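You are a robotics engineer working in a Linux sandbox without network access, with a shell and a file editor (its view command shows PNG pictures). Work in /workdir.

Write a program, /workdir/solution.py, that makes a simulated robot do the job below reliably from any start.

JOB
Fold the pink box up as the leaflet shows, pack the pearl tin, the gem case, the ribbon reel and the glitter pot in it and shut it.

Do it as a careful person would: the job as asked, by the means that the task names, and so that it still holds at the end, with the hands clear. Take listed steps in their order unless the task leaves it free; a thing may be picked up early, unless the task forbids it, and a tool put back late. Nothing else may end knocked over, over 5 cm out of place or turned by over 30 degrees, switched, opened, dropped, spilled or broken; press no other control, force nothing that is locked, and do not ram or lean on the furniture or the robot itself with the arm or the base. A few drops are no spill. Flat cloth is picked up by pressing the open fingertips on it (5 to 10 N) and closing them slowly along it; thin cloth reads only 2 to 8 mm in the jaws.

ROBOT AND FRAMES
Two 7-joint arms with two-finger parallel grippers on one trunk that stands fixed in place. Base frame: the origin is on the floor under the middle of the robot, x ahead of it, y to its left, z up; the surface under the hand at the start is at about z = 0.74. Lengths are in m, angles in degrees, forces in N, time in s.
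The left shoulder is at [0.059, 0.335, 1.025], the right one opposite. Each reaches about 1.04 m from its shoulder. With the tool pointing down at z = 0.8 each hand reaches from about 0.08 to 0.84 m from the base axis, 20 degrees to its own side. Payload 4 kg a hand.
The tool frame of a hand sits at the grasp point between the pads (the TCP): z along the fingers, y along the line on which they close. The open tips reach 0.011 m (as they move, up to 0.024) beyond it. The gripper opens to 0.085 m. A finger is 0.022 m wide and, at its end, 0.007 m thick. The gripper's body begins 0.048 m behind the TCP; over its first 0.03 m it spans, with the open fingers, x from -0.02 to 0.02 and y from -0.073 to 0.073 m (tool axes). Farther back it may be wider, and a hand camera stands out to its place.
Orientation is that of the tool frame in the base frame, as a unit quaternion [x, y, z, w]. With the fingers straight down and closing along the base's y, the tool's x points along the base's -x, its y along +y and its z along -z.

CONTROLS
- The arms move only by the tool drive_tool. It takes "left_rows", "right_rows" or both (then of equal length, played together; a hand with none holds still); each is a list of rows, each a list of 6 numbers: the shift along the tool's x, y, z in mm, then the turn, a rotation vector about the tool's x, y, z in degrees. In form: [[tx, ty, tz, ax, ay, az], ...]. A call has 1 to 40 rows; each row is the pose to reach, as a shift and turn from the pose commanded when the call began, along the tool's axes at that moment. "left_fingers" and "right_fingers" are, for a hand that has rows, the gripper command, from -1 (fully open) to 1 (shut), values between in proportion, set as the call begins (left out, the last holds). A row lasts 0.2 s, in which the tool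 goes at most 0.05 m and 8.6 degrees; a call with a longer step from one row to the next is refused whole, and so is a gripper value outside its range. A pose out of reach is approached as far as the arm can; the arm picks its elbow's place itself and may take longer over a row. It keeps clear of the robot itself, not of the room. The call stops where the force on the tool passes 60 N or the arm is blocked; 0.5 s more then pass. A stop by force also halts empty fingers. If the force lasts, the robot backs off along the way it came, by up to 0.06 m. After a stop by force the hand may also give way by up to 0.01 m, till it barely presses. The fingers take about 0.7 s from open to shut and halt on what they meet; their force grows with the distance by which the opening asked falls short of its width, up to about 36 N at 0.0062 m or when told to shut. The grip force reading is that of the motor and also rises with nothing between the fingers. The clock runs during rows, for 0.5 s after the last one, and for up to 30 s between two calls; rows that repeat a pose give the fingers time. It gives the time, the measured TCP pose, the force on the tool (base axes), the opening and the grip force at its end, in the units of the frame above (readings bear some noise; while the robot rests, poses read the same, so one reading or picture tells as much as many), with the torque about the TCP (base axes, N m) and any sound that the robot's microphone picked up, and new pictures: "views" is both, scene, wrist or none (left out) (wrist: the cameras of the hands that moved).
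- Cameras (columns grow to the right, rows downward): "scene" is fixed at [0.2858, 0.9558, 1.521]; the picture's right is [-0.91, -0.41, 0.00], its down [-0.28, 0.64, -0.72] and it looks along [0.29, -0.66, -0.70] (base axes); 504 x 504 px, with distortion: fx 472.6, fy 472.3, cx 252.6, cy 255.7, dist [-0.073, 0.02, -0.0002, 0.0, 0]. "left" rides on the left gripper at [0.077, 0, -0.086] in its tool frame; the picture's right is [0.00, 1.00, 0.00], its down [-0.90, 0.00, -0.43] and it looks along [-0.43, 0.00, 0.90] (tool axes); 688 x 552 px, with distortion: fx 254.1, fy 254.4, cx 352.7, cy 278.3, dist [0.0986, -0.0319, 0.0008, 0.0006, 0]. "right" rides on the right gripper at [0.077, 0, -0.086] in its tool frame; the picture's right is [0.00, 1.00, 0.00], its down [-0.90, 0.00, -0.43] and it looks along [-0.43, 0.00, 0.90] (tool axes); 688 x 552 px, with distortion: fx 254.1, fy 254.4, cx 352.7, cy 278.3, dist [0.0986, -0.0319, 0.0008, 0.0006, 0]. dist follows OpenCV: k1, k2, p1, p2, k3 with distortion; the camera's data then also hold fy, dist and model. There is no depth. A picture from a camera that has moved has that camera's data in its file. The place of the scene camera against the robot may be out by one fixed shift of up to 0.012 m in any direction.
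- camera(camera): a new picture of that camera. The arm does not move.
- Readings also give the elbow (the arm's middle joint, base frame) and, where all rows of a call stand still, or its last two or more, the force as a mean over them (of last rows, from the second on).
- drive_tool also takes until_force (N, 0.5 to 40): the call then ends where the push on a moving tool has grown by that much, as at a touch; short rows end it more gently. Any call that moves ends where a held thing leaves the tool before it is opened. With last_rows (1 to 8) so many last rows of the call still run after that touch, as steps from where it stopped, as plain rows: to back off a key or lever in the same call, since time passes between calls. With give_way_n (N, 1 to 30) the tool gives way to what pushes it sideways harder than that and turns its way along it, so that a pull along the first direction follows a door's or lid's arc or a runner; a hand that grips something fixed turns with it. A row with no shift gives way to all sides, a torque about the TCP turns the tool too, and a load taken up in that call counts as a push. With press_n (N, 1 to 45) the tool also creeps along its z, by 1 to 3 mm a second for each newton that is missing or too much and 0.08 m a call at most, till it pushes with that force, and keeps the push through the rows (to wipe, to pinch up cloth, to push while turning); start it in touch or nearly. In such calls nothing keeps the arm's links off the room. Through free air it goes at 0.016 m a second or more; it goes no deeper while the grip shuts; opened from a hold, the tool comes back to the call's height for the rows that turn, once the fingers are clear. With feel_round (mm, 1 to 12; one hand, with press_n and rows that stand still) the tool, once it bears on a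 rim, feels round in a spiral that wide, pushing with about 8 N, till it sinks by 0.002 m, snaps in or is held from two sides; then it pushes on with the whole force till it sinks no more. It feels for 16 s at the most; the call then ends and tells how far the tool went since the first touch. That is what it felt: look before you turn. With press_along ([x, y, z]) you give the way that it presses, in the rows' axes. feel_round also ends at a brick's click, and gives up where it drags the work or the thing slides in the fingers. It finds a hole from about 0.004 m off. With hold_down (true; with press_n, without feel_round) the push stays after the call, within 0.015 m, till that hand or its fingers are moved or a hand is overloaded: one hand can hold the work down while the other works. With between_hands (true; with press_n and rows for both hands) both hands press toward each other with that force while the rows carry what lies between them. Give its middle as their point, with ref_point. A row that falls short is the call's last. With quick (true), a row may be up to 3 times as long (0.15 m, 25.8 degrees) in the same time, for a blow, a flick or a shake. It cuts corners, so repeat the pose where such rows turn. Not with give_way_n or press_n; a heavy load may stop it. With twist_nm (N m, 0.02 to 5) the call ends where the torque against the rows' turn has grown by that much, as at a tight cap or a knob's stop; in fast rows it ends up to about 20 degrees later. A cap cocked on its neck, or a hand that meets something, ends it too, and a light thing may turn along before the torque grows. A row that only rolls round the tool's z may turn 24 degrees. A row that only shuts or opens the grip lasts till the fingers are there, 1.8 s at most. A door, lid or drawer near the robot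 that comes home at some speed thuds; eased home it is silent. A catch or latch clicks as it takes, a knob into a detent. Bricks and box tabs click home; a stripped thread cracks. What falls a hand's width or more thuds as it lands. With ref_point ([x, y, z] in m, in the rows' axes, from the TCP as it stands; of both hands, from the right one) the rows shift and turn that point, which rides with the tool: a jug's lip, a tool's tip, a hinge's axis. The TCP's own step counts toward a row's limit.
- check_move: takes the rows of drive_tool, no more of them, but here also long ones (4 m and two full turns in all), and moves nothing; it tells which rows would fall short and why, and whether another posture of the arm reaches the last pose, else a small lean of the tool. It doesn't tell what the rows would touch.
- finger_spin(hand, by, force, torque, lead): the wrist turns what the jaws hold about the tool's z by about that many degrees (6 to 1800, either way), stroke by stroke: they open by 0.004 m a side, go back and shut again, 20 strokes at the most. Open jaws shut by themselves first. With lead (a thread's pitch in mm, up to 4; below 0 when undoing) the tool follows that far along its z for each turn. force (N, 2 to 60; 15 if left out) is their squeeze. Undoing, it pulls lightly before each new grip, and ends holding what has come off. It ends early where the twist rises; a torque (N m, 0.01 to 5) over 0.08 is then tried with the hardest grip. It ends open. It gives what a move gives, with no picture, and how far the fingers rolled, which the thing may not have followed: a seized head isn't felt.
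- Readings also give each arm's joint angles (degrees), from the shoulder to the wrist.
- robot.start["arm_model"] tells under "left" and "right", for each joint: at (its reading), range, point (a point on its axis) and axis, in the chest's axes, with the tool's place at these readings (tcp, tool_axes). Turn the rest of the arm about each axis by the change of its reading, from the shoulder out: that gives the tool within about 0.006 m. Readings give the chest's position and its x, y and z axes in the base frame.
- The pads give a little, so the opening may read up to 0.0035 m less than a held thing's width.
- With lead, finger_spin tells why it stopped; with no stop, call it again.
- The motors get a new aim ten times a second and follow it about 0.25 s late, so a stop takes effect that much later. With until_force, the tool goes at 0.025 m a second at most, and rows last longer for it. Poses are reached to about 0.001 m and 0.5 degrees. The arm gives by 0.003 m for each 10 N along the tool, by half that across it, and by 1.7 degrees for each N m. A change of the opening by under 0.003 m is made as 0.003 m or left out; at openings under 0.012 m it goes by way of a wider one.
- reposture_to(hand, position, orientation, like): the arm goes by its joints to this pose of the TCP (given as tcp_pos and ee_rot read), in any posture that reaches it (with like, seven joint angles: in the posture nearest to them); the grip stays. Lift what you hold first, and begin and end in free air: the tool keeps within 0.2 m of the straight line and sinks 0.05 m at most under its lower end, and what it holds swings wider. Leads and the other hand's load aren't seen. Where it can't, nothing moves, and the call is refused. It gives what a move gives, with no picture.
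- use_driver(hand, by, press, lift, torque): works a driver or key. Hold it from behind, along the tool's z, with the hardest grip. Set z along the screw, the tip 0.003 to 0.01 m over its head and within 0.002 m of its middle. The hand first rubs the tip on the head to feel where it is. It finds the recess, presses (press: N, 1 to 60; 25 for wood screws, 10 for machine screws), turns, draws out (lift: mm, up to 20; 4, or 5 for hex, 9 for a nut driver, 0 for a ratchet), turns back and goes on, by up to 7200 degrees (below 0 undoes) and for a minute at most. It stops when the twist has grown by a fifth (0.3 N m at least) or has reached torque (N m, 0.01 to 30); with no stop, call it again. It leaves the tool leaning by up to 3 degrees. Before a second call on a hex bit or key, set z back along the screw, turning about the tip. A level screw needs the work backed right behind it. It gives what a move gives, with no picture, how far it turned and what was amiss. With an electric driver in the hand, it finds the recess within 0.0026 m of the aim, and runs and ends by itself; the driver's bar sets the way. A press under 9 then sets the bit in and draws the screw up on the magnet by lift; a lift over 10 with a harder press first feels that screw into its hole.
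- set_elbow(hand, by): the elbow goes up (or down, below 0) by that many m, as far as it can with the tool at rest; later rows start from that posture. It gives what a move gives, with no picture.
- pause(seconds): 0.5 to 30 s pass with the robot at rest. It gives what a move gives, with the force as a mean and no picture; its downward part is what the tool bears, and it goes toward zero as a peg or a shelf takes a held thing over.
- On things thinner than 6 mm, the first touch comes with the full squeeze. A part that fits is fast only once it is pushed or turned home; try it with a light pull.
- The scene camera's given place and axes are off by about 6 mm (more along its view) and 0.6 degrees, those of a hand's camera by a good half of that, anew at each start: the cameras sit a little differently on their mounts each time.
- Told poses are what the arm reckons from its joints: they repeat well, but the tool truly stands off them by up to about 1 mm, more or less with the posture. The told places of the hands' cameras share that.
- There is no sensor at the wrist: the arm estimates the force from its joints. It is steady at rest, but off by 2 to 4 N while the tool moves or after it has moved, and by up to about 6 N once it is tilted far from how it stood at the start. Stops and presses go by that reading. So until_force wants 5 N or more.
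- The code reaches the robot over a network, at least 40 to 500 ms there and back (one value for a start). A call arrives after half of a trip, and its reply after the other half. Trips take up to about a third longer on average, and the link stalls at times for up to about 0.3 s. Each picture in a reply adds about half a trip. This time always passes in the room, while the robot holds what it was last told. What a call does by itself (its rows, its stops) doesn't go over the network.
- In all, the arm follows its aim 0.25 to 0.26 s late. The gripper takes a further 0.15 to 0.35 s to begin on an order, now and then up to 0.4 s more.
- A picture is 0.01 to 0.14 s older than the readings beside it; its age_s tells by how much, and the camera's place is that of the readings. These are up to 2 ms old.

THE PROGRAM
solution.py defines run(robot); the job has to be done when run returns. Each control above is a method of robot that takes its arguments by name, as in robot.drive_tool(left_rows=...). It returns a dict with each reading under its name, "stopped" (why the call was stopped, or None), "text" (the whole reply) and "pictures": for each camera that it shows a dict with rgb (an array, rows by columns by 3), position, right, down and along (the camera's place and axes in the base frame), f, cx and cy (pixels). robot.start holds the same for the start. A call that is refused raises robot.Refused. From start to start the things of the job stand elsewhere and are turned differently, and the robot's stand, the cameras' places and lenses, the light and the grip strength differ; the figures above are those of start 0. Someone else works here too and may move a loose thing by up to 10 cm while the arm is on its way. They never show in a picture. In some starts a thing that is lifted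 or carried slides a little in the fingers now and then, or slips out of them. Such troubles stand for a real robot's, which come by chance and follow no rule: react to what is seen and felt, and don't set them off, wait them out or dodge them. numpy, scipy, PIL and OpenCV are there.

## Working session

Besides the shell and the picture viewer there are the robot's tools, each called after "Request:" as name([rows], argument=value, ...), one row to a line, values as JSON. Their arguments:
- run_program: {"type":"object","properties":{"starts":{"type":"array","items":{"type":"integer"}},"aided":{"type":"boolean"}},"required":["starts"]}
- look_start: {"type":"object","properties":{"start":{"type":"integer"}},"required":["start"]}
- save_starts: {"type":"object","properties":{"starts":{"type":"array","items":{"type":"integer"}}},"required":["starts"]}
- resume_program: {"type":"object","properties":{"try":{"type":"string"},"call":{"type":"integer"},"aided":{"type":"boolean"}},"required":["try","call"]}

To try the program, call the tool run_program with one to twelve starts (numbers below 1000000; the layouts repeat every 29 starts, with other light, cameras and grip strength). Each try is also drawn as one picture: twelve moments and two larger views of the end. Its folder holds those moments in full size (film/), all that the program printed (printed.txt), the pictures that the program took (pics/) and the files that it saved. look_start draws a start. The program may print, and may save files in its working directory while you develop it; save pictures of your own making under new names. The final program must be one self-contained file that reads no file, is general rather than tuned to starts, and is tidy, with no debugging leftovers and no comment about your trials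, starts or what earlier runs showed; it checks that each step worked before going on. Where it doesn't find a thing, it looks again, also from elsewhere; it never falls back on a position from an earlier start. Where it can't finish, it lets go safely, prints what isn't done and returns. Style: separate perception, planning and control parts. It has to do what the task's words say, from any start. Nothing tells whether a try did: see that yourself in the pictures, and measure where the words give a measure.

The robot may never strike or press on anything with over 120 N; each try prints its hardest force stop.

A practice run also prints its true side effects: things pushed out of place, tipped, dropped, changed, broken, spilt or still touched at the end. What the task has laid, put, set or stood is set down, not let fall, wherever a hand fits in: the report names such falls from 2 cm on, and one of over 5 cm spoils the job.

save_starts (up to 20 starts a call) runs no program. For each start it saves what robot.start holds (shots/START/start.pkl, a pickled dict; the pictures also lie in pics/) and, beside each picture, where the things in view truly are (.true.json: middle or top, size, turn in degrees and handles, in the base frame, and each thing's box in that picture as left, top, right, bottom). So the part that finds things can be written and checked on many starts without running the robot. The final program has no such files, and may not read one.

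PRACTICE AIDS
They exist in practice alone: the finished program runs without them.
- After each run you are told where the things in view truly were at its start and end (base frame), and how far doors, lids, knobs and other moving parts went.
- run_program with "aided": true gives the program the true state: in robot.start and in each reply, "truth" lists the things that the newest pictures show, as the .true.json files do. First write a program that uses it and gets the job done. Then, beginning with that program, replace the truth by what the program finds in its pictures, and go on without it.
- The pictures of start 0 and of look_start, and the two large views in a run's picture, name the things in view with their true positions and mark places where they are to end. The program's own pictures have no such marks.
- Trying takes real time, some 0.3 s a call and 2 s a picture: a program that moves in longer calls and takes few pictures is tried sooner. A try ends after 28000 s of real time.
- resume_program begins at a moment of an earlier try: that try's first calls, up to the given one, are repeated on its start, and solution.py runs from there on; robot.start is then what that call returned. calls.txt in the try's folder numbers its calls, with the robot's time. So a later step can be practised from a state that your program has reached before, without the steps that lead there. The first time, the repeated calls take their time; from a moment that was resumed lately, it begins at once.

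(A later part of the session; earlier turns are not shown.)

```bash
cd /workdir && ls && ls runs | tail -10 && cat lib.py && cat model.py
```

```text
__pycache__
arm.py
cam.py
lib.py
model.py
ops.py
ops2.py
ops3.py
pics
runs
shots
solution.py
start0
summ.py
t1.py
tmp
042_start9
043_start9
044_start9
045_start9
046_start9
047_start9
048_start9
049_start9
050_start9
051_start9
import numpy as np
from scipy.spatial.transform import Rotation as Rot, Slerp
np.set_printoptions(precision=4,suppress=True,linewidth=160)
def unit(v):
    v=np.asarray(v,float); return v/np.linalg.norm(v)
def frame(z,x):
    z=unit(z); x=np.asarray(x,float); x=unit(x-z*(x@z))
    return np.column_stack([x,np.cross(z,x),z])
def rot(axis,deg): return Rot.from_rotvec(unit(axis)*np.radians(deg)).as_matrix()
class Bot:
    def __init__(s,robot):
        s.r=robot; s.last=robot.start; s.cmd={}
        s.truth={}; s.verbose=False
        for h in('left','right'): s.sync(h)
        s.note(robot.start)
    def note(s,r):
        m=dict(s.last); m.update(r); s.last=m
        t=r.get('truth')
        if t:
            s.rawtruth=t
    def pose(s,h):
        return np.array(s.last[h+'_tcp_pos'],float),Rot.from_quat(s.last[h+'_ee_rot']).as_matrix()
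    def sync(s,h): s.cmd[h]=s.pose(h)
    def interp(s,a,b,n):
        rv=Rot.from_matrix(b[1]@a[1].T).as_rotvec()
        return [(a[0]+(b[0]-a[0])*t,Rot.from_rotvec(rv*t).as_matrix()@a[1]) for t in np.arange(1,n+1)/n]
    def nsteps(s,a,b,step,turn):
        ang=np.degrees(Rot.from_matrix(b[1]@a[1].T).magnitude())
        return max(1,int(np.ceil(max(np.linalg.norm(b[0]-a[0])/step,ang/turn)-1e-9)))
    def rows(s,h,poses):
        p0,R0=s.cmd[h]
        return [[float(v) for v in np.r_[R0.T@(p-p0)*1000,Rot.from_matrix(R0.T@R).as_rotvec(degrees=True)]] for p,R in poses]
    def go(s,left=None,right=None,step=.04,turn=8,lf=None,rf=None,views=None,show=False,**kw):
        paths={h:(v if isinstance(v,list) else [v]) for h,v in(('left',left),('right',right)) if v is not None}
        n=max(len(v) for v in paths.values())
        for v in paths.values(): v+= [v[-1]]*(n-len(v))
        out={h:[] for h in paths}; cur={h:s.cmd[h] for h in paths}
        for i in range(n):
            k=max(s.nsteps(cur[h],paths[h][i],step,turn) for h in paths)
            for h in paths:
                out[h]+=s.interp(cur[h],paths[h][i],k); cur[h]=paths[h][i]
        N=len(next(iter(out.values()))); i=0
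        while i<N:
            j=min(N,i+40)
            for h in out:
                for q in range(i,j):
                    if np.degrees(Rot.from_matrix(s.cmd[h][1].T@out[h][q][1]).magnitude())>170: j=q;break
            a=dict(kw)
            for h in out: a[h+'_rows']=s.rows(h,out[h][i:j])
            if i==0:
                if lf is not None: a['left_fingers']=lf
                if rf is not None: a['right_fingers']=rf
            if views and j==N: a['views']=views
            r=s.r.drive_tool(**a); s.note(r)
            for h in out: s.cmd[h]=out[h][j-1]
            if show: print(r['text'])
            if 'short' in r['text']:
                print('SHORT',[l for l in r['text'].split(chr(10)) if 'short' in l])
                for h in out: s.sync(h)
            if r['stopped'] or 'press_n' in kw:
                if r['stopped']: print('STOPPED',r['stopped'])
                for h in out: s.sync(h)
                if r['stopped'] and 'held thing' in r['stopped']:
                    import re
                    j=i+max(0,int(re.search(r'row (\d+)',r['stopped']).group(1))-2); lf=rf=None
                elif r['stopped']: break
            i=j
        for h in out:
            p,R=s.pose(h); e=p-s.cmd[h][0]
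            ae=np.degrees(Rot.from_matrix(R.T@s.cmd[h][1]).magnitude())
            if s.verbose or np.linalg.norm(e)>.02 or ae>3: print(f"t={s.last['time']:.1f} {h} p={p} err={np.round(e*1000,1)} aerr={ae:.1f} F={s.last[h+'_ft_force']} w={s.last[h+'_grip_width']} q={np.round(s.last[h+'_joint angles']).astype(int)}")
        return r
    def cam(s,c):
        r=s.r.camera(camera=c); s.note(r); return r['pictures'][c]
CAM_P=np.array([.077,0,-.086]); 
def cam_pose(pos,along,down):
    """tool pose such that the hand camera stands at pos and looks along"""
    C=frame(along,down)  # x=down, y=?, z=along
    T=frame([-.43,0,.903],[-.903,0,-.43])
    R=C@T.T
    return np.asarray(pos)-R@CAM_P,R
DOWN=frame([0,0,-1],[-1,0,0])
SHORT={'front wall':'FW','left side':'LS','right side':'RS','back wall':'BW','wall top':'WT','inner wall':'IW','left front ear':'LFE','right front ear':'RFE','left back ear':'LBE','right back ear':'RBE','lid':'LID','left lid wing':'LW','right lid wing':'RW','lid flap':'FL'}
def state(b,tag=''):
    T={t['name']:t for t in b.last.get('truth',[])}
    s=' '.join(f"{v}={T['pink box '+k]['now']:.0f}" for k,v in SHORT.items() if 'pink box '+k in T and abs(T['pink box '+k]['now'])>.5)
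    x=T.get('pink box')
    print('##',tag,s,(x['centre'][:2],x['yaw']+90,x['tilt']) if x else None,'F',*[np.round(b.last[h+'_ft_force']).astype(int) for h in ('left','right')])
    return T
class Box:
    def __init__(s,c,deg):
        s.o=np.array([c[0],c[1],.74]); s.R=rot([0,0,1],deg); s.deg=deg
    def P(s,x,y,z): return s.o+s.R@np.array([x,y,z])/1000
    def V(s,*v): return s.R@np.array(v,float)
    def tip(s,xyz,z,x,L=.024):
        R=s.R@frame(z,x); return s.P(*xyz)-R[:,2]*L,R
    def loc(s,p): return s.R.T@(np.asarray(p)-s.o)*1000
def truebox(b):
    x=[t for t in b.last['truth'] if t['name']=='pink box'][0]
    return Box(x['centre'],x['yaw']+90)
def sd(a): return np.sin(np.radians(a))
def cd(a): return np.cos(np.radians(a))
"""offline geometry: box panels and gripper, mm, box frame"""
import numpy as np, cv2
from scipy.spatial import cKDTree, ConvexHull
from lib import rot,frame,unit,sd,cd
def mir(p): return p+[(x,-y) for x,y in p[::-1]]
SIDE=[(-68.2,86.5),(68.2,86.5),(68.2,135),(-68.2,135)]
FE=[(-68.2,89.3),(-68.2,133.3),(-106.5,133.3),(-126.5,123.5),(-126.5,89.3)]
BE=[(68.2,89.3),(122.3,89.3),(122.3,123.5),(104,133.3),(68.2,133.3)]
WING=[(126,82),(245.5,82),(231,122),(170,122),(150,112),(139,104),(132,97),(127.5,89)]
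def fl(p): return [(x,-y) for x,y in p[::-1]]
# name: parent, hinge point, axis, outline
PAN={'base':(None,None,None,mir([(-71.5,86.5),(71.5,86.5)])),
 'LS':('base',(0,86.5),(1,0,0),SIDE),'RS':('base',(0,-86.5),(-1,0,0),fl(SIDE)),
 'LFE':('LS',(-68.2,0),(0,1,0),FE),'RFE':('RS',(-68.2,0),(0,1,0),fl(FE)),
 'LBE':('LS',(68.2,0),(0,-1,0),BE),'RBE':('RS',(68.2,0),(0,-1,0),fl(BE)),
 'FW':('base',(-71.5,0),(0,1,0),mir([(-119.6,87.3),(-71.5,87.3)])),
 'WT':('FW',(-119.6,0),(0,1,0),mir([(-126.2,84),(-119.6,84)])),
 'IW':('WT',(-126.2,0),(0,1,0),mir([(-171.5,29.5),(-174.3,31.5),(-174.3,63.5),(-171.5,65.5),(-171.5,81),(-126.2,84)])),
 'BW':('base',(71.5,0),(0,-1,0),mir([(71.5,87.3),(119.5,87.3)])),
 'LID':('BW',(119.5,0),(0,-1,0),mir([(119.5,83),(252.7,83)])),
 'LW':('LID',(0,82),(1,0,0),WING),'RW':('LID',(0,-82),(-1,0,0),fl(WING)),
 'FL':('LID',(252.7,0),(0,-1,0),mir([(252.7,77),(292,65)]))}
def frames(A):
    F={'base':(np.eye(3),np.array([0,0,1.5]))}
    for n,(par,h,ax,_) in PAN.items():
        if par is None: continue
        Rp,tp=F[par]; R=rot(ax,A.get(n,0)); h=np.array([*h,0.])
        F[n]=(Rp@R,Rp@(h-R@h)+tp)
    return F
def polydist(P,poly):
    a=np.array(poly,float); b=np.roll(a,-1,0); d=b-a
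    t=np.clip(((P[:,None]-a)*d).sum(2)/(d*d).sum(1),0,1)
    D=np.linalg.norm(P[:,None]-a-t[...,None]*d,axis=2).min(1)
    c=((a[:,1]>P[:,None,1])!=(b[:,1]>P[:,None,1]))&(P[:,None,0]<a[:,0]+(P[:,None,1]-a[:,1])*d[:,0]/np.where(d[:,1]==0,1,d[:,1]))
    return np.where(c.sum(1)%2==1,-D,D)
def pandist(pts,A,names=None):
    F=frames(A); out={}
    for n in names or PAN:
        R,t=F[n]; q=(pts-t)@R
        a=polydist(q[:,:2],PAN[n][3]); z=np.abs(q[:,2])-1.5
        out[n]=float((np.hypot(np.maximum(a,0),np.maximum(z,0))+np.minimum(np.maximum(a,z),0)).min())
    return out
def reach(w): return -32.9+np.sqrt(57.15**2-(w/2-5.7)**2)
def hullpts(V,s):
    V=np.array(V,float); out=[]
    for tri in ConvexHull(V).simplices:
        a,b,c=V[tri]; n=int(max(np.linalg.norm(a-b),np.linalg.norm(a-c),np.linalg.norm(b-c))/s)+1
        for i in range(n+1):
            for j in range(n+1-i): out.append(a+(b-a)*i/n+(c-a)*j/n)
    out=np.array(out); _,i=np.unique(np.round(out/s*1.5),axis=0,return_index=True)
    return np.vstack([out[i],V])
def bx(x,y,z): return [(a,b,c) for a in x for b in y for c in z]
_c={}
def grip(w):
    w=round(w)
    if w in _c: return _c[w]
    r=reach(w); h=w/2-(1 if w==0 else 0); P=[]
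    P.append(hullpts(bx((-11,11),(h,h+6.3),(r-37.5,r)),2))
    P.append(hullpts([(s*x,h+y,r-d) for s in(-1,1) for x,y,d in((7,6.3,6.5),(7,10.5,6.5),(7,13,12),(7,13,42),(7,6.3,42))],2))
    P.append(hullpts([(s*x,h+y,r-d) for s in(-1,1) for x,y,d in((13.5,14,41),(13.5,33,48),(13.5,33,56),(13.5,22,58),(13.5,1,50),(13.5,1,41))],2))
    t=w/85; a=np.array([h+27,r-53]); b=np.array([58+9*t,-68-24*t])
    P.append(hullpts([(x,p[0]+6*cd(k),p[1]+6*sd(k)) for x in(-17,17) for p in(a,b) for k in range(0,360,45)],4))
    P.append(hullpts([(x,p[0]+6*cd(k),p[1]+6*sd(k)) for x in(-19.5,19.5) for p in((h+7,r-46),(12.7,-80)) for k in range(0,360,45)],4))
    P=np.vstack(P); P=np.vstack([P,P*[1,-1,1]])
    O=[hullpts(bx((-20,20),(-20,20),(-48,-60))+bx((-20,20),(-43,43),(-75,-100)),6),
       hullpts([(38*cd(k),38*sd(k),z) for k in range(0,360,30) for z in(-90,-165)],8),
       hullpts([(46*cd(k),46*sd(k),z) for k in range(0,360,30) for z in(-165,-340)],12),
       hullpts(bx((-53,-28),(-19,19),(-105,-146)),6),
       hullpts(bx((60,100),(-20,20),(-78,-118)),6),
       hullpts(bx((40,82),(-45,45),(-160,-205)),8)]
    _c[w]=np.vstack([P]+O); return _c[w]
def hand(tip,R,w=0): return (grip(w)-[0,0,reach(w)])@R.T+np.asarray(tip,float)
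def gap(a,b): return cKDTree(a).query(b)[0].min()
def near(pts,A,lim=8):
    low=pts[pts[:,2]<260]
    d={k:round(v,1) for k,v in pandist(low,A).items() if v<lim}
    if pts[:,2].min()<lim: d['table']=round(pts[:,2].min(),1)
    return d
def draw(A,hands,size=420,sc=.85,c=(30,0,110)):
    F=frames(A); ims=[]
    for ex,ey in(((1,0,0),(0,0,-1)),((0,-1,0),(0,0,-1)),((1,0,0),(0,-1,0))):
        im=np.full((size,size,3),255,np.uint8); M=np.array([ex,ey],float)*sc
        f=lambda p:np.round((p-c)@M.T+size/2).astype(np.int32)
        for H,col in zip(hands,((0,0,255),(0,150,0))):
            u=f(H); u=u[((u>=0)&(u<size)).all(1)]; im[u[:,1],u[:,0]]=col
        for n in PAN:
            R,t=F[n]; cv2.polylines(im,[f(np.c_[PAN[n][3],np.zeros(len(PAN[n][3]))]@R.T+t)],True,(255,0,80),1)
        ims.append(im)
    return np.hstack(ims)
def tool(cam_az,lean=0,lean_az=0):
    """camera toward azimuth cam_az; body leaning by lean degrees toward lean_az"""
    return rot([-sd(lean_az),cd(lean_az),0],lean)@frame([0,0,-1],[cd(cam_az),sd(cam_az),0])
def touch(A,name,uv,R,w=0,side=-1):
    """tip place so that the hand just touches the panel's outer face, tip centre over flat point uv"""
    Rp,tp=frames(A)[name]; n=Rp[:,2]*side
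    tip=Rp@np.array([*uv,0])+tp
    q=(hand(tip,R,w)-tp)@Rp; ins=polydist(q[:,:2],PAN[name][3])<=0
    if not ins.any(): return tip
    return tip+n*(1.5-(q[ins,2]*side).min())

def slide(A,name,p,u,R,w=0,far=60):
    """least shift of the tip from p along u that keeps the hand on the outer side of the panel"""
    Rp,tp=frames(A)[name]; H=hand(p,R,w); H=H[np.linalg.norm(H-p,axis=1)<130]
    q=(H-tp)@Rp; v=np.asarray(u)@Rp
    d=(-1.5-q[:,2])/v[2]; hit=q[:,:2]+d[:,None]*v[:2]
    ok=(polydist(hit,PAN[name][3])<=0)&(d<far)
    return p+np.asarray(u)*d[ok].max()
```

```bash
cd /workdir && cat ops.py && cat solution.py
```

```text
from lib import *
from model import tool,reach,touch,near,hand,gap
OTHER={'left':'right','right':'left'}
def fing(w): return 1-2*w/85
class W:
    def __init__(s,robot,B=None):
        s.b=Bot(robot); s.r=robot; s.B=B or truebox(s.b); s.w={h:round(s.b.last[h+'_grip_width']*1000) for h in OTHER}
    def retrue(s):
        T={t['name']:t for t in s.b.last['truth']}
        x=T['pink box']; deg=x['yaw']+90
        ax=[np.array(T[n]['axis'])*k for n,k in(('pink box left side',1),('pink box right side',-1)) if n in T]
        if ax: deg=(deg+np.degrees(np.arctan2(ax[0][1],ax[0][0])))/2
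        s.B=Box(x['centre'],deg)
    def T(s,h,xyz,R,w=None):
        R=s.B.R@R; return s.B.P(*xyz)-R[:,2]*reach(s.w[h] if w is None else w)/1000,R
    def tip(s,h):
        p,R=s.b.pose(h); return s.B.loc(p+R[:,2]*reach(s.w[h])/1000)
    def go(s,h,pts,w=None,**kw):
        if w is not None: s.w[h]=w; kw[h[0]+'f']=fing(w)
        return s.b.go(**{h:[s.T(h,p,R) for p,R in pts]},**kw)
    def up(s,h,z=130,**kw):
        p,R=s.b.cmd[h]; q=p.copy(); q[2]=max(p[2],.74+z/1000+.024); s.b.go(**{h:(q,R)},**kw)
    def hold(s,h,xy,R,w=0,n=35,z=4.5):
        s.go(h,[((*xy,90),R),((*xy,z+3),R)],w=w)
        s.b.go(**{h:[s.b.cmd[h]]*4},press_n=n,press_along=list(s.b.cmd[h][1].T@[0,0,-1]),hold_down=True)
    def release(s,h,z=110):
        s.b.sync(h); p,R=s.b.cmd[h]
        s.b.go(**{h:(p+[0,0,.04],R)},step=.02); s.b.sync(h); s.up(h,z)
    def wait(s,t):
        while t>0: s.b.note(s.r.pause(seconds=min(t,30))); t-=30
    def st(s,tag=''): return state(s.b,tag)
    def F(s,h): return s.B.R.T@np.array(s.b.last[h+'_ft_force'])
def spin(w):
    w.b.go(left=[(np.array([.45,.3,1.0]),tool(a)) for a in(180,270,360)],right=[(np.array([.45,-.15,1.0]),tool(a)) for a in(180,90,0)],lf=1,rf=1)
    w.w={'left':0,'right':0}
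def side(w,s,top=135,dwell=30):
    P='left' if s>0 else 'right'; H=OTHER[P]; N='LS' if s>0 else 'RS'
    R0=tool(0)
    w.go(P,[((0,s*160,110),R0)])
    w.hold(H,(0,-s*35),tool(0,17,-s*90))
    w.go(P,[((0,s*148,15),R0),((0,s*146,-.6),R0)],step=.03)
    def arc(a,d=10): return (0,s*(86.5+(48.5-d)*cd(a)+5),-.6+(48.5-d*.6)*sd(a)),R0
    w.go(P,[arc(0)],step=.004); w.st('edge')
    w.go(P,[arc(a) for a in range(4,53,4)]); w.st('lift')
    w.go(P,[((0,s*150,38),R0),((0,s*150,10),tool(0,10,s*90))],step=.02); w.st('free')
    R=tool(0,20,s*90)
    path=[((0,s*130,10),R)]+[(touch({N:a},N,(0,s*122),R),R) for a in list(range(60,top,10))+[top]]
    w.go(P,path,step=.02); w.st('over')
    w.wait(dwell); w.st('dwelt')
    w.go(P,path[::-1][1:-1]+[((0,s*140,30),R),((0,s*150,110),R0)],step=.02); w.st('free')
    w.release(H)

from model import frames,slide
def angles(w):
    return {v:t['now'] for t in w.b.last['truth'] for k,v in SHORT.items() if t['name']=='pink box '+k}
def earpath(s,e,sa,R,top,r=40,z=7):
    """e=-1 front, +1 back"""
    S='LS' if s>0 else 'RS'; N=S[0]+('F' if e<0 else 'B')+'E'; out=[]
    for a in list(range(0,top,15))+[top]:
        A={S:sa,N:a}; Rp,tp=frames(A)[N]
        p=Rp@np.array([e*(68.2+r),s*92,0])+tp; p[2]=z
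        n=-Rp[:,2]; nh=unit(n*[1,1,0])
        out.append(slide(A,N,p,nh,R))
    return out
def ear(w,s,e,top=165,dwell=10,sa=None):
    P='left' if s>0 else 'right'; H=OTHER[P]
    sa=sa or angles(w)['LS' if s>0 else 'RS']
    R=tool(0,0,-s*90)
    path=earpath(s,e,sa,R,top)
    print(np.round(path[0]),np.round(path[-1]))
    st=path[0]+[0,s*8,0]
    w.go(P,[((st[0],st[1],110),R)])
    w.hold(H,(-e*35,-s*35),tool(0,17,-s*90),n=25)
    w.go(P,[(st,R)]+[(p,R) for p in path],step=.02); w.st('over')
    w.wait(dwell)
    w.go(P,[(p,R) for p in path[::-1][1:5]]+[(path[-6]+[0,0,100],R)],step=.02); w.st('free')
    w.release(H)
def shove(w,h,c,deg,at=(0,0),n=10):
    R=tool(0)
    w.hold(h,at,R,w=70,n=n,z=3)
    B2=Box(c,deg); p0,R0=w.b.cmd[h]
    D=B2.R@w.B.R.T
    w.b.go(**{h:(B2.o+D@(p0-w.B.o),D@R0)},step=.015,turn=5,press_n=n,press_along=[0,0,1])
    w.st('shoved'); w.release(h); w.retrue(); w.go(h,[(w.tip(h),R)],w=0)
def chainpt(A,r,R,w=0):
    return touch(A,'IW',(-126.2-r,0),R,w)
def corner(A,r):
    Rp,tp=frames(A)['IW']; return Rp@np.array([-126.2-r,0,-1.5])+tp
def front(w):
    P='right'; R0=tool(180)
    w.go(P,[((-192,0,15),R0),((-190,0,-.6),R0)],step=.03)
    def arc(a): 
        r=np.interp(a,[0,10,20,50,70],[92,93,94.5,94.5,93])
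        return (-71.5-r*cd(a)-11,0,-.6+(r)*sd(a)),R0
    w.go(P,[((-172,0,-.6),R0)],step=.005); dx=w.tip(P)[0]+182.5; print('edge',dx,w.F(P)); w.B.o=w.B.P(dx,0,0)
    w.go(P,[arc(0)]+[arc(a) for a in list(range(2,21,3))+list(range(25,61,5))],step=.01); w.st('lift')
    w.go(P,[((-160,0,72),R0),((-195,0,45),R0),((-190,0,20),R0)],step=.02); w.st('free')
    S=[(18,8,6),(26,16,11),(28,32,12),(30,48,12)]
    pts=[]
    for a in S:
        c=corner(dict(zip(('FW','WT','IW'),a)),45.3); pts.append(c+[-11+3,0,-14])
    print(np.round(pts))
    w.go(P,[(p,R0) for p in pts],step=.008); w.st('curl')
    for a in [(45,70,12),(70,78,12),(88,80,10)]:
        c=corner(dict(zip(('FW','WT','IW'),a)),32)+[-11+2,0,-1]
        w.go(P,[(c,R0)],step=.008); w.st(str(np.round(c)))
    for pts in ([(-32,52)],[(-21,48)],[(-21,38)],[(-29,24)],[(-41,16)],[(-52,14)],[(-58,14)]):
        w.go(P,[((x,0,z),R0) for x,z in pts],step=.008); w.st(str(pts[-1])); print(w.b.last['text'][-300:] if 'click' in w.b.last['text'] else '',end='')
        if np.linalg.norm(w.F(P))>22: break
    w.go(P,[((-30,0,30),R0),((-30,0,100),R0)],step=.02); w.st('free')
def CH(a): return dict(zip(('FW','WT','IW'),a))
def gripped(a,r=15,y=18,lam=25):
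    Rp,tp=frames(CH(a))['IW']; tip=Rp@np.array([-126.2-r,y,0])+tp
    return tip,Rp@rot([0,0,1],lam)@frame([1,0,0],[0,1,0])
def rep(w,tag,P='right'):
    A=angles(w); Rp,tp=frames(A)['IW']; e=Rp@np.array([-171.5,0,-1.5])+tp; t=w.tip(P); F=w.F(P)
    print(f"{tag} {A.get('FW',0):.1f} {A.get('WT',0):.1f} {A.get('IW',0):.1f} slip {t[2]-e[2]:.1f} x {t[0]:.1f} F {F[0]:.1f} {F[2]:.1f}")
def f1(w):
    P='right'; R0=tool(180)
    w.go(P,[((-192,0,15),R0),((-190,0,-.6),R0)],step=.03)
    def arc(a,r): return (-71.5-r*cd(a)-11,0,-.6+(r)*sd(a)),R0
    w.go(P,[((-173,0,-.6),R0)],step=.005); dx=w.tip(P)[0]+182.5; print('edge',dx,w.F(P)); w.B.o=w.B.P(dx,0,0)
    w.go(P,[arc(a,93) for a in(4,9,14,19)],step=.01); rep(w,'lift')
    w.go(P,[arc(12,94),arc(5,96),((-186,0,6),R0),((-190,0,5),R0),((-190,0,-.6),R0)],step=.01); rep(w,'free')
    w.go(P,[arc(0,93)]*2); rep(w,'in')
    for a in range(15,61,15):
        w.go(P,[arc(b,94) for b in(a-10,a-5,a)],step=.01); rep(w,'lift')
    w.go(P,[((-156,0,70),R0),((-186,0,40),R0),((-206,0,40),R0)],step=.015); rep(w,'free')
    w.go(P,[((-210,0,80),tool(90))])
def f2(w):
    P='right'
    c,R=gripped((45,0,0)); back=-R[:,2]*13
    w.go(P,[(c+back+[-40,0,10],R),(c+back+[-35,0,-6],R),(c+back+[-10,0,-6],R),(c+back,R)],w=85,step=.02); w.st('scoop')
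    w.w[P]=0; w.b.go(right=[w.b.cmd[P]]*2,rf=1); w.st('grip'); print(w.b.last['right_grip_width'])
    w.go(P,[gripped(a) for a in((45,0,0),(35,10,20),(20,18,55),(6,22,97))],step=.01,turn=6); w.st('fold')
    w.go(P,[gripped(a) for a in((25,15,65),(50,10,50))],step=.01,turn=6); w.st('back')
    c,R=gripped((50,10,50))
    w.b.go(right=[w.b.cmd[P]]*2,rf=fing(40)); w.w[P]=40
    w.go(P,[(c-R[:,2]*55,R)],step=.02); w.st('free')
def vee(t1,tau,wd):
    u=np.array([cd(tau),0,sd(tau)]); return np.array([t1[0],0,t1[1]])+u*wd/2,tool(90,tau,180)
def vee(t1,tau,wd,lam=20,y=5):
    u=np.array([cd(tau),0,sd(tau)]); d=np.array([sd(tau),0,-cd(tau)])
    return np.array([t1[0],y,t1[1]])+u*wd/2-d*11*sd(lam),rot([0,-1,0],tau)@tool(90,lam,270)
def f3(w):
    P='right'; wd=36; tau=48
    u=np.array([cd(tau),0,sd(tau)])
    path=[vee((corner(CH((a,2,60)),24)-u*wd)[[0,2]],tau,wd) for a in(20,35,50,65,78)]
    w.go(P,[vee((-170,110),20,wd),vee((-187,27),tau,wd)],w=wd,step=.03)
    w.go(P,path,step=.01); w.st('up')
    for x,z,tau in((-54,68,46),(-53,60,38),(-53,52,35),(-53,44,32),(-54,36,28),(-57,28,18),(-61,22,8),(-64,17,0)):
        w.go(P,[vee((x-wd*cd(tau),z-wd*sd(tau)),tau,wd)],step=.008,turn=6); w.st(str((x,z)))
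        if np.linalg.norm(w.F(P))>25: return
    def info(t):
        w.st(t); L=w.b.last; print(L['right_grip_width'],L['right_grasp_force'],np.round(w.tip(P),1),[l for l in L['text'].split(chr(10)) if 'click' in l or 'sound' in l or 'hear' in l])
    w.go(P,[vee((-68.2,20),0,0)]*6,w=0); info('pinch')
    for z in (14,8,2):
        w.go(P,[vee((-68.2,z),0,0)],step=.003); info(z)
    w.b.cam('right')
    w.go(P,[vee((-68.2,6),0,0)]*4,w=24); info('open')
    w.go(P,[vee((-68.2,20),0,0)]*2,w=24); info('up')
    w.go(P,[vee((-68.2,20),0,0)]*6,w=0); info('pinch')
    for z in (14,8,2):
        w.go(P,[vee((-68.2,z),0,0)],step=.003); info(z)
    w.go(P,[vee((-68.2,6),0,0)]*4+[vee((-68.2,100),0,0)],w=40); info('free')
import sys; sys.path.insert(0,'/workdir')
from ops3 import *
def run(robot):
    w=W(robot); w.retrue(); print(w.tip('right'),w.tip('left'))
    w.up('right'); shut1(w); shut2(w)
```

```bash
cd /workdir && cat ops2.py; cat arm.py
```

```text
from ops import *
AZ={'left':90,'right':-90}
def home(w):
    w.b.go(left=[(np.array([.45,.3,1.0]),tool(a)) for a in(180,270,360,450)],right=[(np.array([.45,-.15,1.0]),tool(a)) for a in(180,90,0,-90)],lf=1,rf=1)
    w.w={'left':0,'right':0}
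def foldflat(w,P,hinge,az,L,top,N,r=32):
    o=np.array([cd(az),sd(az),0]); h=np.array([*hinge,0.]); R=tool(az)
    pt=lambda u,z:(h+o*(u+11)+[0,0,z],R)
    w.go(P,[pt(L+8,15),pt(L+6,-.6)],step=.03)
    def arc(a):
        d=np.interp(a,[0,20,65],[9,8,3])
        return pt(L*cd(a)-d,-.6+(L-np.interp(a,[0,20,65],[6,5,4]))*sd(a))
    w.go(P,[arc(0)],step=.005); print('edge',round((w.tip(P)-h)@o-11-L,1),np.round(w.F(P)))
    w.go(P,[arc(a) for a in range(4,41,4)],step=.01); w.st('lift')
    over=lambda a:pt(r*cd(a)+1.5*sd(a)-3*sd(a),1.5+r*sd(a)-1.5*cd(a)+1.5*cd(a))
    A=list(range(100,top,10))+[top]
    w.go(P,[arc(a) for a in range(45,66,5)]+[pt(3,r+4)]+[over(a) for a in A[:-2]],step=.01); w.st('mid')
    w.go(P,[over(a) for a in A[-2:]],step=.005); w.st('over')
    w.go(P,[over(a) for a in A[::-1][1:]]+[pt(12,r+4),pt(18,110)],step=.03); w.st('free')
def side2(w,s,top=158):
    P='left' if s>0 else 'right'; H=OTHER[P]
    w.go(P,[((0,s*160,110),tool(s*90))])
    w.hold(H,(0,-s*25),tool(-s*90,15,-s*90))
    foldflat(w,P,(0,s*86.5),s*90,48.5,top,'LS' if s>0 else 'RS')
    w.release(H)
def ear2(w,s,e,top=150,sa=None,dwell=0):
    P='left' if s>0 else 'right'; H=OTHER[P]
    sa=sa or angles(w)['LS' if s>0 else 'RS']
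    R=tool(s*90)
    path=earpath(s,e,sa,R,top)
    print(np.round(path[0]),np.round(path[-1]))
    st=path[0]+[0,s*8,0]
    w.go(P,[((st[0],st[1],110),R)])
    w.hold(H,(-e*25,-s*30),tool(-s*90,15,-s*90),n=25)
    w.go(P,[(st,R)],step=.03)
    w.go(P,[(p,R) for p in path],step=.02); w.st('over'); w.wait(dwell)
    w.go(P,[(p,R) for p in path[::-1][1:5]]+[(path[-6]+[0,0,100],R)],step=.02); w.st('free')
    w.release(H)
def info(w,t,P='right'):
    A=angles(w); L=w.b.last
    print(t,' '.join(f"{k}={A[k]:.0f}" for k in ('FW','WT','IW','LS','RS','LFE','RFE') if k in A),'F',np.round(w.F(P)).astype(int),'tip',np.round(w.tip(P)).astype(int),round(L[P+'_grip_width']*1000,1),*[l for l in L['text'].split(chr(10)) if 'click' in l or 'sound' in l or 'hear' in l])
def f0(w):
    w.go('left',[((42,40,110),tool(0,27,45))])
    w.go('right',[((-100,-100,110),tool(0)),((-170,-50,110),tool(90)),((-195,0,90),tool(180))])
    w.hold('left',(42,12),tool(0,27,45),w=0,z=8)
def f2b(w):
    P='right'
    c,R=gripped((45,0,0)); back=-R[:,2]*13
    w.go(P,[(c+back+[-40,0,10],R),(c+back+[-35,0,-6],R),(c+back+[-10,0,-6],R),(c+back,R)],w=85,step=.02)
    w.w[P]=0; w.b.go(right=[w.b.cmd[P]]*2,rf=1); info(w,'grip')
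    def g(a,comp):
        c,R=gripped(a); return c+comp*np.array([cd(a[0]),0,-sd(a[0])]),R
    for a,comp in(((45,0,0),0),((52,25,10),4),((45,55,10),4),((30,85,10),3),((15,105,10),2)):
        w.go(P,[g(a,comp)],step=.01,turn=6); info(w,a)
    w.go(P,[g(a,0) for a in((30,80,5),(42,55,0))],step=.01,turn=6); info(w,'back')
    c,R=gripped((42,55,0))
    w.b.go(right=[w.b.cmd[P]]*2,rf=fing(40)); w.w[P]=40
    w.go(P,[(c-R[:,2]*55,R)],step=.02); info(w,'free')
def f3b(w):
    P='right'; wd=30
    def T2(p,tau,wd=wd): return vee((p[0]-wd*cd(tau),p[1]-wd*sd(tau)),tau,wd)
    w.go(P,[vee((-170,110),20,wd),T2((-135,42),48)],w=wd,step=.03)
    w.go(P,[T2(corner(CH((a,66,4)),15)[[0,2]],48) for a in(15,30,45,60,72)],step=.01); info(w,'up')
    for x,z,tau in((-62,63,45),(-56,57,40),(-54,51,35),(-53,46,30),(-53,41,25),(-55,36,15),(-58,32,5)):
        w.go(P,[T2((x,z),tau)],step=.006,turn=6); info(w,(x,z))
        if np.linalg.norm(w.F(P))>30: return
    w.go(P,[vee((-68.2,28),0,0)]*6,w=0,step=.003); info(w,'pinch')
    w.go(P,[vee((-68.2,30),0,0)]*4+[vee((-68.2,100),0,0)],w=40); info(w,'free')
def cpt(a,s,off=4):
    """point off the outer face of the front chain, s mm from the wall's foot"""
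    p=np.array([-71.5,1.5]); th=0
    for ang,L in zip(a,(48.1,6.6,99)):
        th+=ang; d=np.array([-cd(th),sd(th)]); k=min(s,L); p=p+d*k; s-=k
        if s<=1e-9: break
    return p+off*np.array([-sd(th),-cd(th)])
def f3c(w):
    P='right'
    def T2(c,tau,wd): return vee((c[0]-(wd+3.15)*cd(tau),c[1]-(wd+3.15)*sd(tau)),tau,wd)
    wd=38
    w.go(P,[vee((-170,110),20,wd),T2((-135,44),48,wd)],w=wd,step=.03)
    w.go(P,[T2(cpt(a,s)+[2,0],48,wd) for a,s in(((20,56,2),72),((32,60,2),68),((45,60,2),64),((58,55,0),52),((70,52,0),45),((80,52,0),44),((86,52,0),44))],step=.01); info(w,'up')
    w.go(P,[T2(cpt(a,s)+[2,-1],48,wd) for a,s in(((86,52,0),48),((86,52,0),52),((86,55,0),62),((86,62,2),77))],step=.008); info(w,'out')
    for a,tau,wd,dx,dz in(((87,76,4),42,38,0,-2),((88,92,8),35,38,0,-4),((89,92,25),28,34,-2,-4),((89,92,45),15,28,-4,-3),((89,92,68),0,20,-3,-1)):
        w.go(P,[T2(cpt(a,77)+[dx,dz],tau,wd)],step=.006,turn=5,w=wd); info(w,a)
        if np.linalg.norm(w.F(P))>30: return
    w.go(P,[vee((-68.2,24),0,0)]*6,w=0,step=.003); info(w,'pinch')
    w.go(P,[vee((-68.2,26),0,0)]*4+[vee((-68.2,100),0,0)],w=40); info(w,'free')
def f4(w):
    P='right'; H='left'
    w.release(H); info(w,'rel')
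    R=tool(90,35,90)
    w.go(H,[((-67,60,90),R),((-67,60,66),R)])
    print('gap',gap(hand((-67,60,56),R,0),hand(w.tip(P),w.B.R.T@w.b.pose(P)[1],18)))
    w.b.go(left=[w.b.cmd[H]]*6,press_n=30,press_along=list(w.b.cmd[H][1].T@[0,0,-1]),hold_down=True); info(w,'press',H)
    for wd in(22,0,16,0):
        w.go(P,[vee((-68.2,24),0,0)]*5,w=wd); info(w,wd); print(w.tip(H),w.F(H))
    w.go(P,[vee((-68.2,26),0,0)]*4+[vee((-68.2,100),0,0)],w=40); info(w,'open')
    w.release(H); info(w,'free')
def carry(w,c,deg):
    P='right'; R=tool(-90,10,270)
    w.go(P,[((-68.2,-40,100),tool(a,10,270)) for a in(90,0,-90)],w=40)
    w.go(P,[((-68.2,0,70),R),((-68.2,0,20),R)],step=.03)
    w.go(P,[((-68.2,0,20),R)]*3,w=0); w.B=Box(c,deg)
    w.go(P,[((-68.2,0,20),R)],step=.015)
    w.go(P,[((-68.2,0,20),R)]*3+[((-68.2,0,110),R)],w=40); w.retrue()
    w.go(P,[((0,-80,120),R)],w=0); w.st('carried')
def foldflat2(w,P,hinge,az,L,top,r=27,dwell=0):
    o=np.array([cd(az),sd(az),0]); h=np.array([*hinge,0.]); R=tool(az)
    pt=lambda u,z:(h+o*(u+11)+[0,0,z],R)
    w.go(P,[pt(L+8,15),pt(L+6,-.6)],step=.03)
    def arc(a):
        d=np.interp(a,[0,20,65],[9,8,3])
        return pt(L*cd(a)-d,-.6+(L-np.interp(a,[0,20,65],[6,5,4]))*sd(a))
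    w.go(P,[arc(0)],step=.005); print('edge',round((w.tip(P)-h)@o-11-L,1),np.round(w.F(P)))
    w.go(P,[arc(a) for a in range(5,41,5)],step=.01); w.st('lift')
    over=lambda a:pt(r*cd(a)-2*sd(a),1.5+r*sd(a)+.5*cd(a))
    A=list(range(100,top,10))+[top]
    w.go(P,[arc(a) for a in range(45,66,5)]+[pt(3,r+4)]+[over(a) for a in A],step=.01); w.st('over')
    w.wait(dwell)
    w.go(P,[over(a) for a in A[::-1][1:]]+[pt(12,r+4),pt(18,110)],step=.03); w.st('free')
def wing(w,s,top=170,dwell=0):
    P='left' if s>0 else 'right'; H=OTHER[P]
    w.go(P,[((200,s*145,110),tool(s*90))])
    w.hold(H,(200,-s*25),tool(-s*90,15,-s*90))
    foldflat2(w,P,(200,s*82),s*90,40,top,dwell=dwell)
    w.release(H)
def flap(w,top=178,dwell=20):
    w.go('left',[((250,60,120),tool(45)),((311,0,110),tool(0))])
    w.hold('right',(145,0),tool(-90,20,215))
    foldflat2(w,'left',(252.7,0),0,39.3,top,dwell=dwell)
    w.release('right')
def foldflat3(w,P,hinge,az,L,top,r=27,dwell=0):
    o=np.array([cd(az),sd(az),0]); h=np.array([*hinge,0.]); R=tool(az)
    pt=lambda u,z:(h+o*(u+11)+[0,0,z],R)
    w.go(P,[pt(L+8,15),pt(L+6,-2)],step=.03)
    def arc(a):
        d=np.interp(a,[0,20,65],[9,8,3])
        return pt(L*cd(a)-d,-1.5+(L-np.interp(a,[0,20,65],[4,4,3]))*sd(a))
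    w.go(P,[pt(L-9,-2)],step=.005); print('edge',round((w.tip(P)-h)@o-11-L,1),np.round(w.F(P)))
    w.go(P,[pt(L-9,z) for z in np.arange(-1,9,1.5)]+[pt(L+5,7),pt(L+5,-2)]); w.st('one')
    w.go(P,[pt(L-2,-2),pt(L-9,-2)]+[arc(a) for a in (2,4,7,10,13,16,20,25,30,35,40)],step=.005); w.st('lift')
    over=lambda a:pt(r*cd(a)-2*sd(a),1.5+r*sd(a)+.5*cd(a))
    A=list(range(100,top,10))+[top]
    w.go(P,[arc(a) for a in range(45,66,5)]+[pt(3,r+4)]+[over(a) for a in A],step=.01); w.st('over')
    w.wait(dwell)
    w.go(P,[over(a) for a in A[::-1][1:]]+[pt(12,r+4),pt(18,110)],step=.03); w.st('free')
def tophold(w,n=25):
    R=tool(180,12,200)
    w.go('right',[((-20,-80,130),tool(-90)),((-50,-80,130),tool(0)),((-70,-70,130),tool(90)),((-77,-45,110),R)])
    w.hold('right',(-77,-45),R,n=n,z=52)
def lidlift(w):
    P='left'; R=tool(0); L=182.7
    pt=lambda u,z:((71.5+u+11,0,z),R)
    arc=lambda a,d:pt(L*cd(a)-d,-1.5+(L-2)*sd(a))
    w.go(P,[pt(L+10,70),pt(L+8,15),pt(L+6,-2)],step=.03)
    w.go(P,[pt(L-7,-2)],step=.005); print('edge',round(w.tip(P)[0]-82.5-L,1),np.round(w.F(P)))
    w.go(P,[arc(a,7) for a in(.5,1,2,3,5,7,9)]+[pt(L+4,24),pt(L+6,-2)],step=.008); w.st('one')
    w.go(P,[pt(L-7,-2)]+[arc(a,6) for a in(.5,1,2,4,7,10,14,18,22,26,30,35,40,45,50)],step=.012); w.st('lift')
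    back=lambda a,r:pt(r*cd(a)+1.5*sd(a),1.5+r*sd(a))
    w.go(P,[arc(56,3),arc(62,2),back(70,172),back(78,162),back(85,156),back(90,153)],step=.02); w.st('up')
def shut(w):
    P='left'; R=tool(0); r=104
    on=lambda a,d=0:((71.5+r*cd(90+a)+1.5*cd(a)+11-1,30,49.5+r*sd(90+a)+1.5*sd(a)-d),R)
    for a in(20,40,55,65,72,78,84,90):
        w.go(P,[on(b) for b in np.linspace(a-(20 if a<45 else 6),a,4)[1:]],step=.012); lid(w,a)
        if np.linalg.norm(w.F(P))>20: break
    w.go(P,[on(a,4)]); lid(w,'press')
    w.b.cam('scene')
    w.go(P,[on(a,-30),on(a,-150)],step=.01); lid(w,'free'); w.release('right',200); lid(w,'free')
def lid(w,t,P='left'):
    A=angles(w); L=w.b.last
    print(t,' '.join(f"{k}={A[k]:.0f}" for k in ('BW','LID','FL','LW','RW','LBE','RBE') if k in A),'F',np.round(w.F(P)).astype(int),'tip',np.round(w.tip(P)).astype(int),*[l for l in L['text'].split(chr(10)) if 'hear' in l])
def lidlift(w):
    P='left'; R=tool(0); L=181.2
    pt=lambda u,z:((71.5+u+11,0,z),R)
    w.go(P,[pt(L+10,70),pt(L+8,15),pt(L+6,-2)],step=.03)
    w.go(P,[pt(L-6,-2)],step=.005); dx=w.tip(P)[0]-82.5-L; print('edge',round(dx,1),np.round(w.F(P))); w.B.o=w.B.P(dx,0,0)
    arc=lambda a,d,m=1.5:pt(L*cd(a)-d,-m+L*sd(a))
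    w.go(P,[arc(a,np.interp(a,[0,2,6],[6,6,4])) for a in(.5,1,2,3,5,7,10,13,16,19,22)],step=.012); lid(w,'one')
    w.go(P,[arc(16,3),arc(10,2),arc(6,0),pt(L+6,14),pt(L+6,-1)],step=.012); lid(w,'free')
    w.go(P,[pt(L-5,-1)]+[arc(a,4,9) for a in(5,8,12,16,20,25,30)],step=.012); lid(w,'30')
    w.go(P,[arc(a,4,9) for a in(35,40,45)],step=.012); lid(w,'45')
    back=lambda a,r:pt(r*cd(a)+1.5*sd(a),1.5+r*sd(a))
    w.go(P,[arc(52,4,13),arc(60,4,18),back(70,160),back(78,156),back(85,153),back(90,153)],step=.02); lid(w,'up')
def lidlift(w):
    P='left'; R0=tool(0,20,0); h=np.array([71.5,0,1.5]); g=np.array([195,82,14.])
    def at(a,pull=0):
        Q=rot([0,-1,0],a); return h+Q@(g-h+[pull,0,0]),Q@R0
    w.go(P,[(g-R0[:,2]*90,R0),(g,R0)],w=40,step=.03)
    w.go(P,[(g,R0)]*4,w=0); lid(w,'grip'); print(w.b.last['left_grip_width'])
    w.go(P,[at(a,2) for a in range(5,56,5)],step=.015); lid(w,'lift')
    w.go(P,[at(a) for a in (45,35,27)],step=.015)
    c,R=at(27); w.go(P,[(c,R)]*3+[(c-R[:,2]*70,R)],w=40,step=.03); lid(w,'free')
    R=tool(0); L=181.2
    pt=lambda u,z:((71.5+u+11,0,z),R)
    w.go(P,[pt(L-20,170),pt(L+8,130),pt(L+8,45)],w=0,step=.03)
    arc=lambda a,d,m=1.5:pt(L*cd(a)-d,-m+L*sd(a))
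    w.go(P,[arc(a,2,22) for a in range(20,56,5)],step=.015); lid(w,'55')
    back=lambda a,r:pt(r*cd(a)+1.5*sd(a),1.5+r*sd(a))
    w.go(P,[arc(a,3,24) for a in range(60,86,5)]+[arc(90,0,26)],step=.015); lid(w,'up')
def rewing(w,s,top=175,dwell=15,r=27):
    P='left' if s>0 else 'right'; H=OTHER[P]; az=s*90
    o=np.array([cd(az),sd(az),0]); h=np.array([200,s*82,0.]); R=tool(az)
    pt=lambda u,z:(h+o*(u+11)+[0,0,z],R)
    w.go(P,[pt(15,110)])
    w.hold(H,(200,-s*25),tool(-s*90,15,-s*90))
    over=lambda a:pt(r*cd(a)-2*sd(a),1.5+r*sd(a)+.5*cd(a))
    A=list(range(100,top,10))+[top]
    w.go(P,[pt(15,r+4),pt(3,r+4)]+[over(a) for a in A],step=.02); w.st('over')
    w.wait(dwell)
    w.go(P,[over(a) for a in A[::-1][1:]]+[pt(12,r+4),pt(18,110)],step=.03); w.st('free')
    w.release(H)
import numpy as np
from lib import *
from model import tool,reach
SH={'left':np.array([.059,.335,1.025]),'right':np.array([.059,-.335,1.025])}
def chain(h,p,R,sw=0):
    S=SH[h]; Wr=p-R[:,2]*.3095; d=Wr-S; L=np.linalg.norm(d); u=d/L
    a,b=.4208,.3143
    if L>a+b: return None
    x=(a*a-b*b+L*L)/(2*L); up=unit(np.array([0,0,1.])-u*u[2]); up=rot(u,sw*(-1 if h=='left' else 1))@up
    E=S+u*x+up*np.sqrt(a*a-x*x)
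    q4=np.degrees(np.arccos(unit(E-S)@unit(Wr-E))); q6=np.degrees(np.arccos(unit(Wr-E)@R[:,2]))
    return np.array([S,E,Wr,p-R[:,2]*.14]),q4,q6
def segs(c): return np.vstack([np.linspace(c[i],c[i+1],25) for i in range(3)])
def armgap(pl,pr,sw=0):
    a=chain('left',*pl,sw); b=chain('right',*pr,sw)
    if a is None or b is None: return None
    D=np.linalg.norm(segs(a[0])[:,None]-segs(b[0]),axis=2)
    return dict(fore=round(D[:60,:60].min()*1000),all=round(D.min()*1000),ql=(round(a[1]),round(a[2])),qr=(round(b[1]),round(b[2])))
def TT(B,xyz,R,w=0):
    R=B.R@R; return B.P(*xyz)-R[:,2]*reach(w)/1000,R
if __name__=='__main__':
    B=Box((.46,.18),-5); H=TT(B,(35,0,5),tool(0,20,0),60)
    for x,y,z,l in((-45,0,60,0),(10,0,60,10),(-5,0,20,0),(-10,-40,60,0)):
        print(armgap(H,TT(B,(x,y,z),tool(180,l,180))))
    for hp,hl,ha in(((45,15),25,45),((45,15),25,60),((45,25),20,60),((45,0),25,90)):
        H=TT(B,(*hp,5),tool(0,hl,ha),0)
        print(hp,hl,ha,armgap(H,TT(B,(-20,-10,50),tool(180,0,180))),armgap(H,TT(B,(-20,-10,50),tool(180,10,270))))
```

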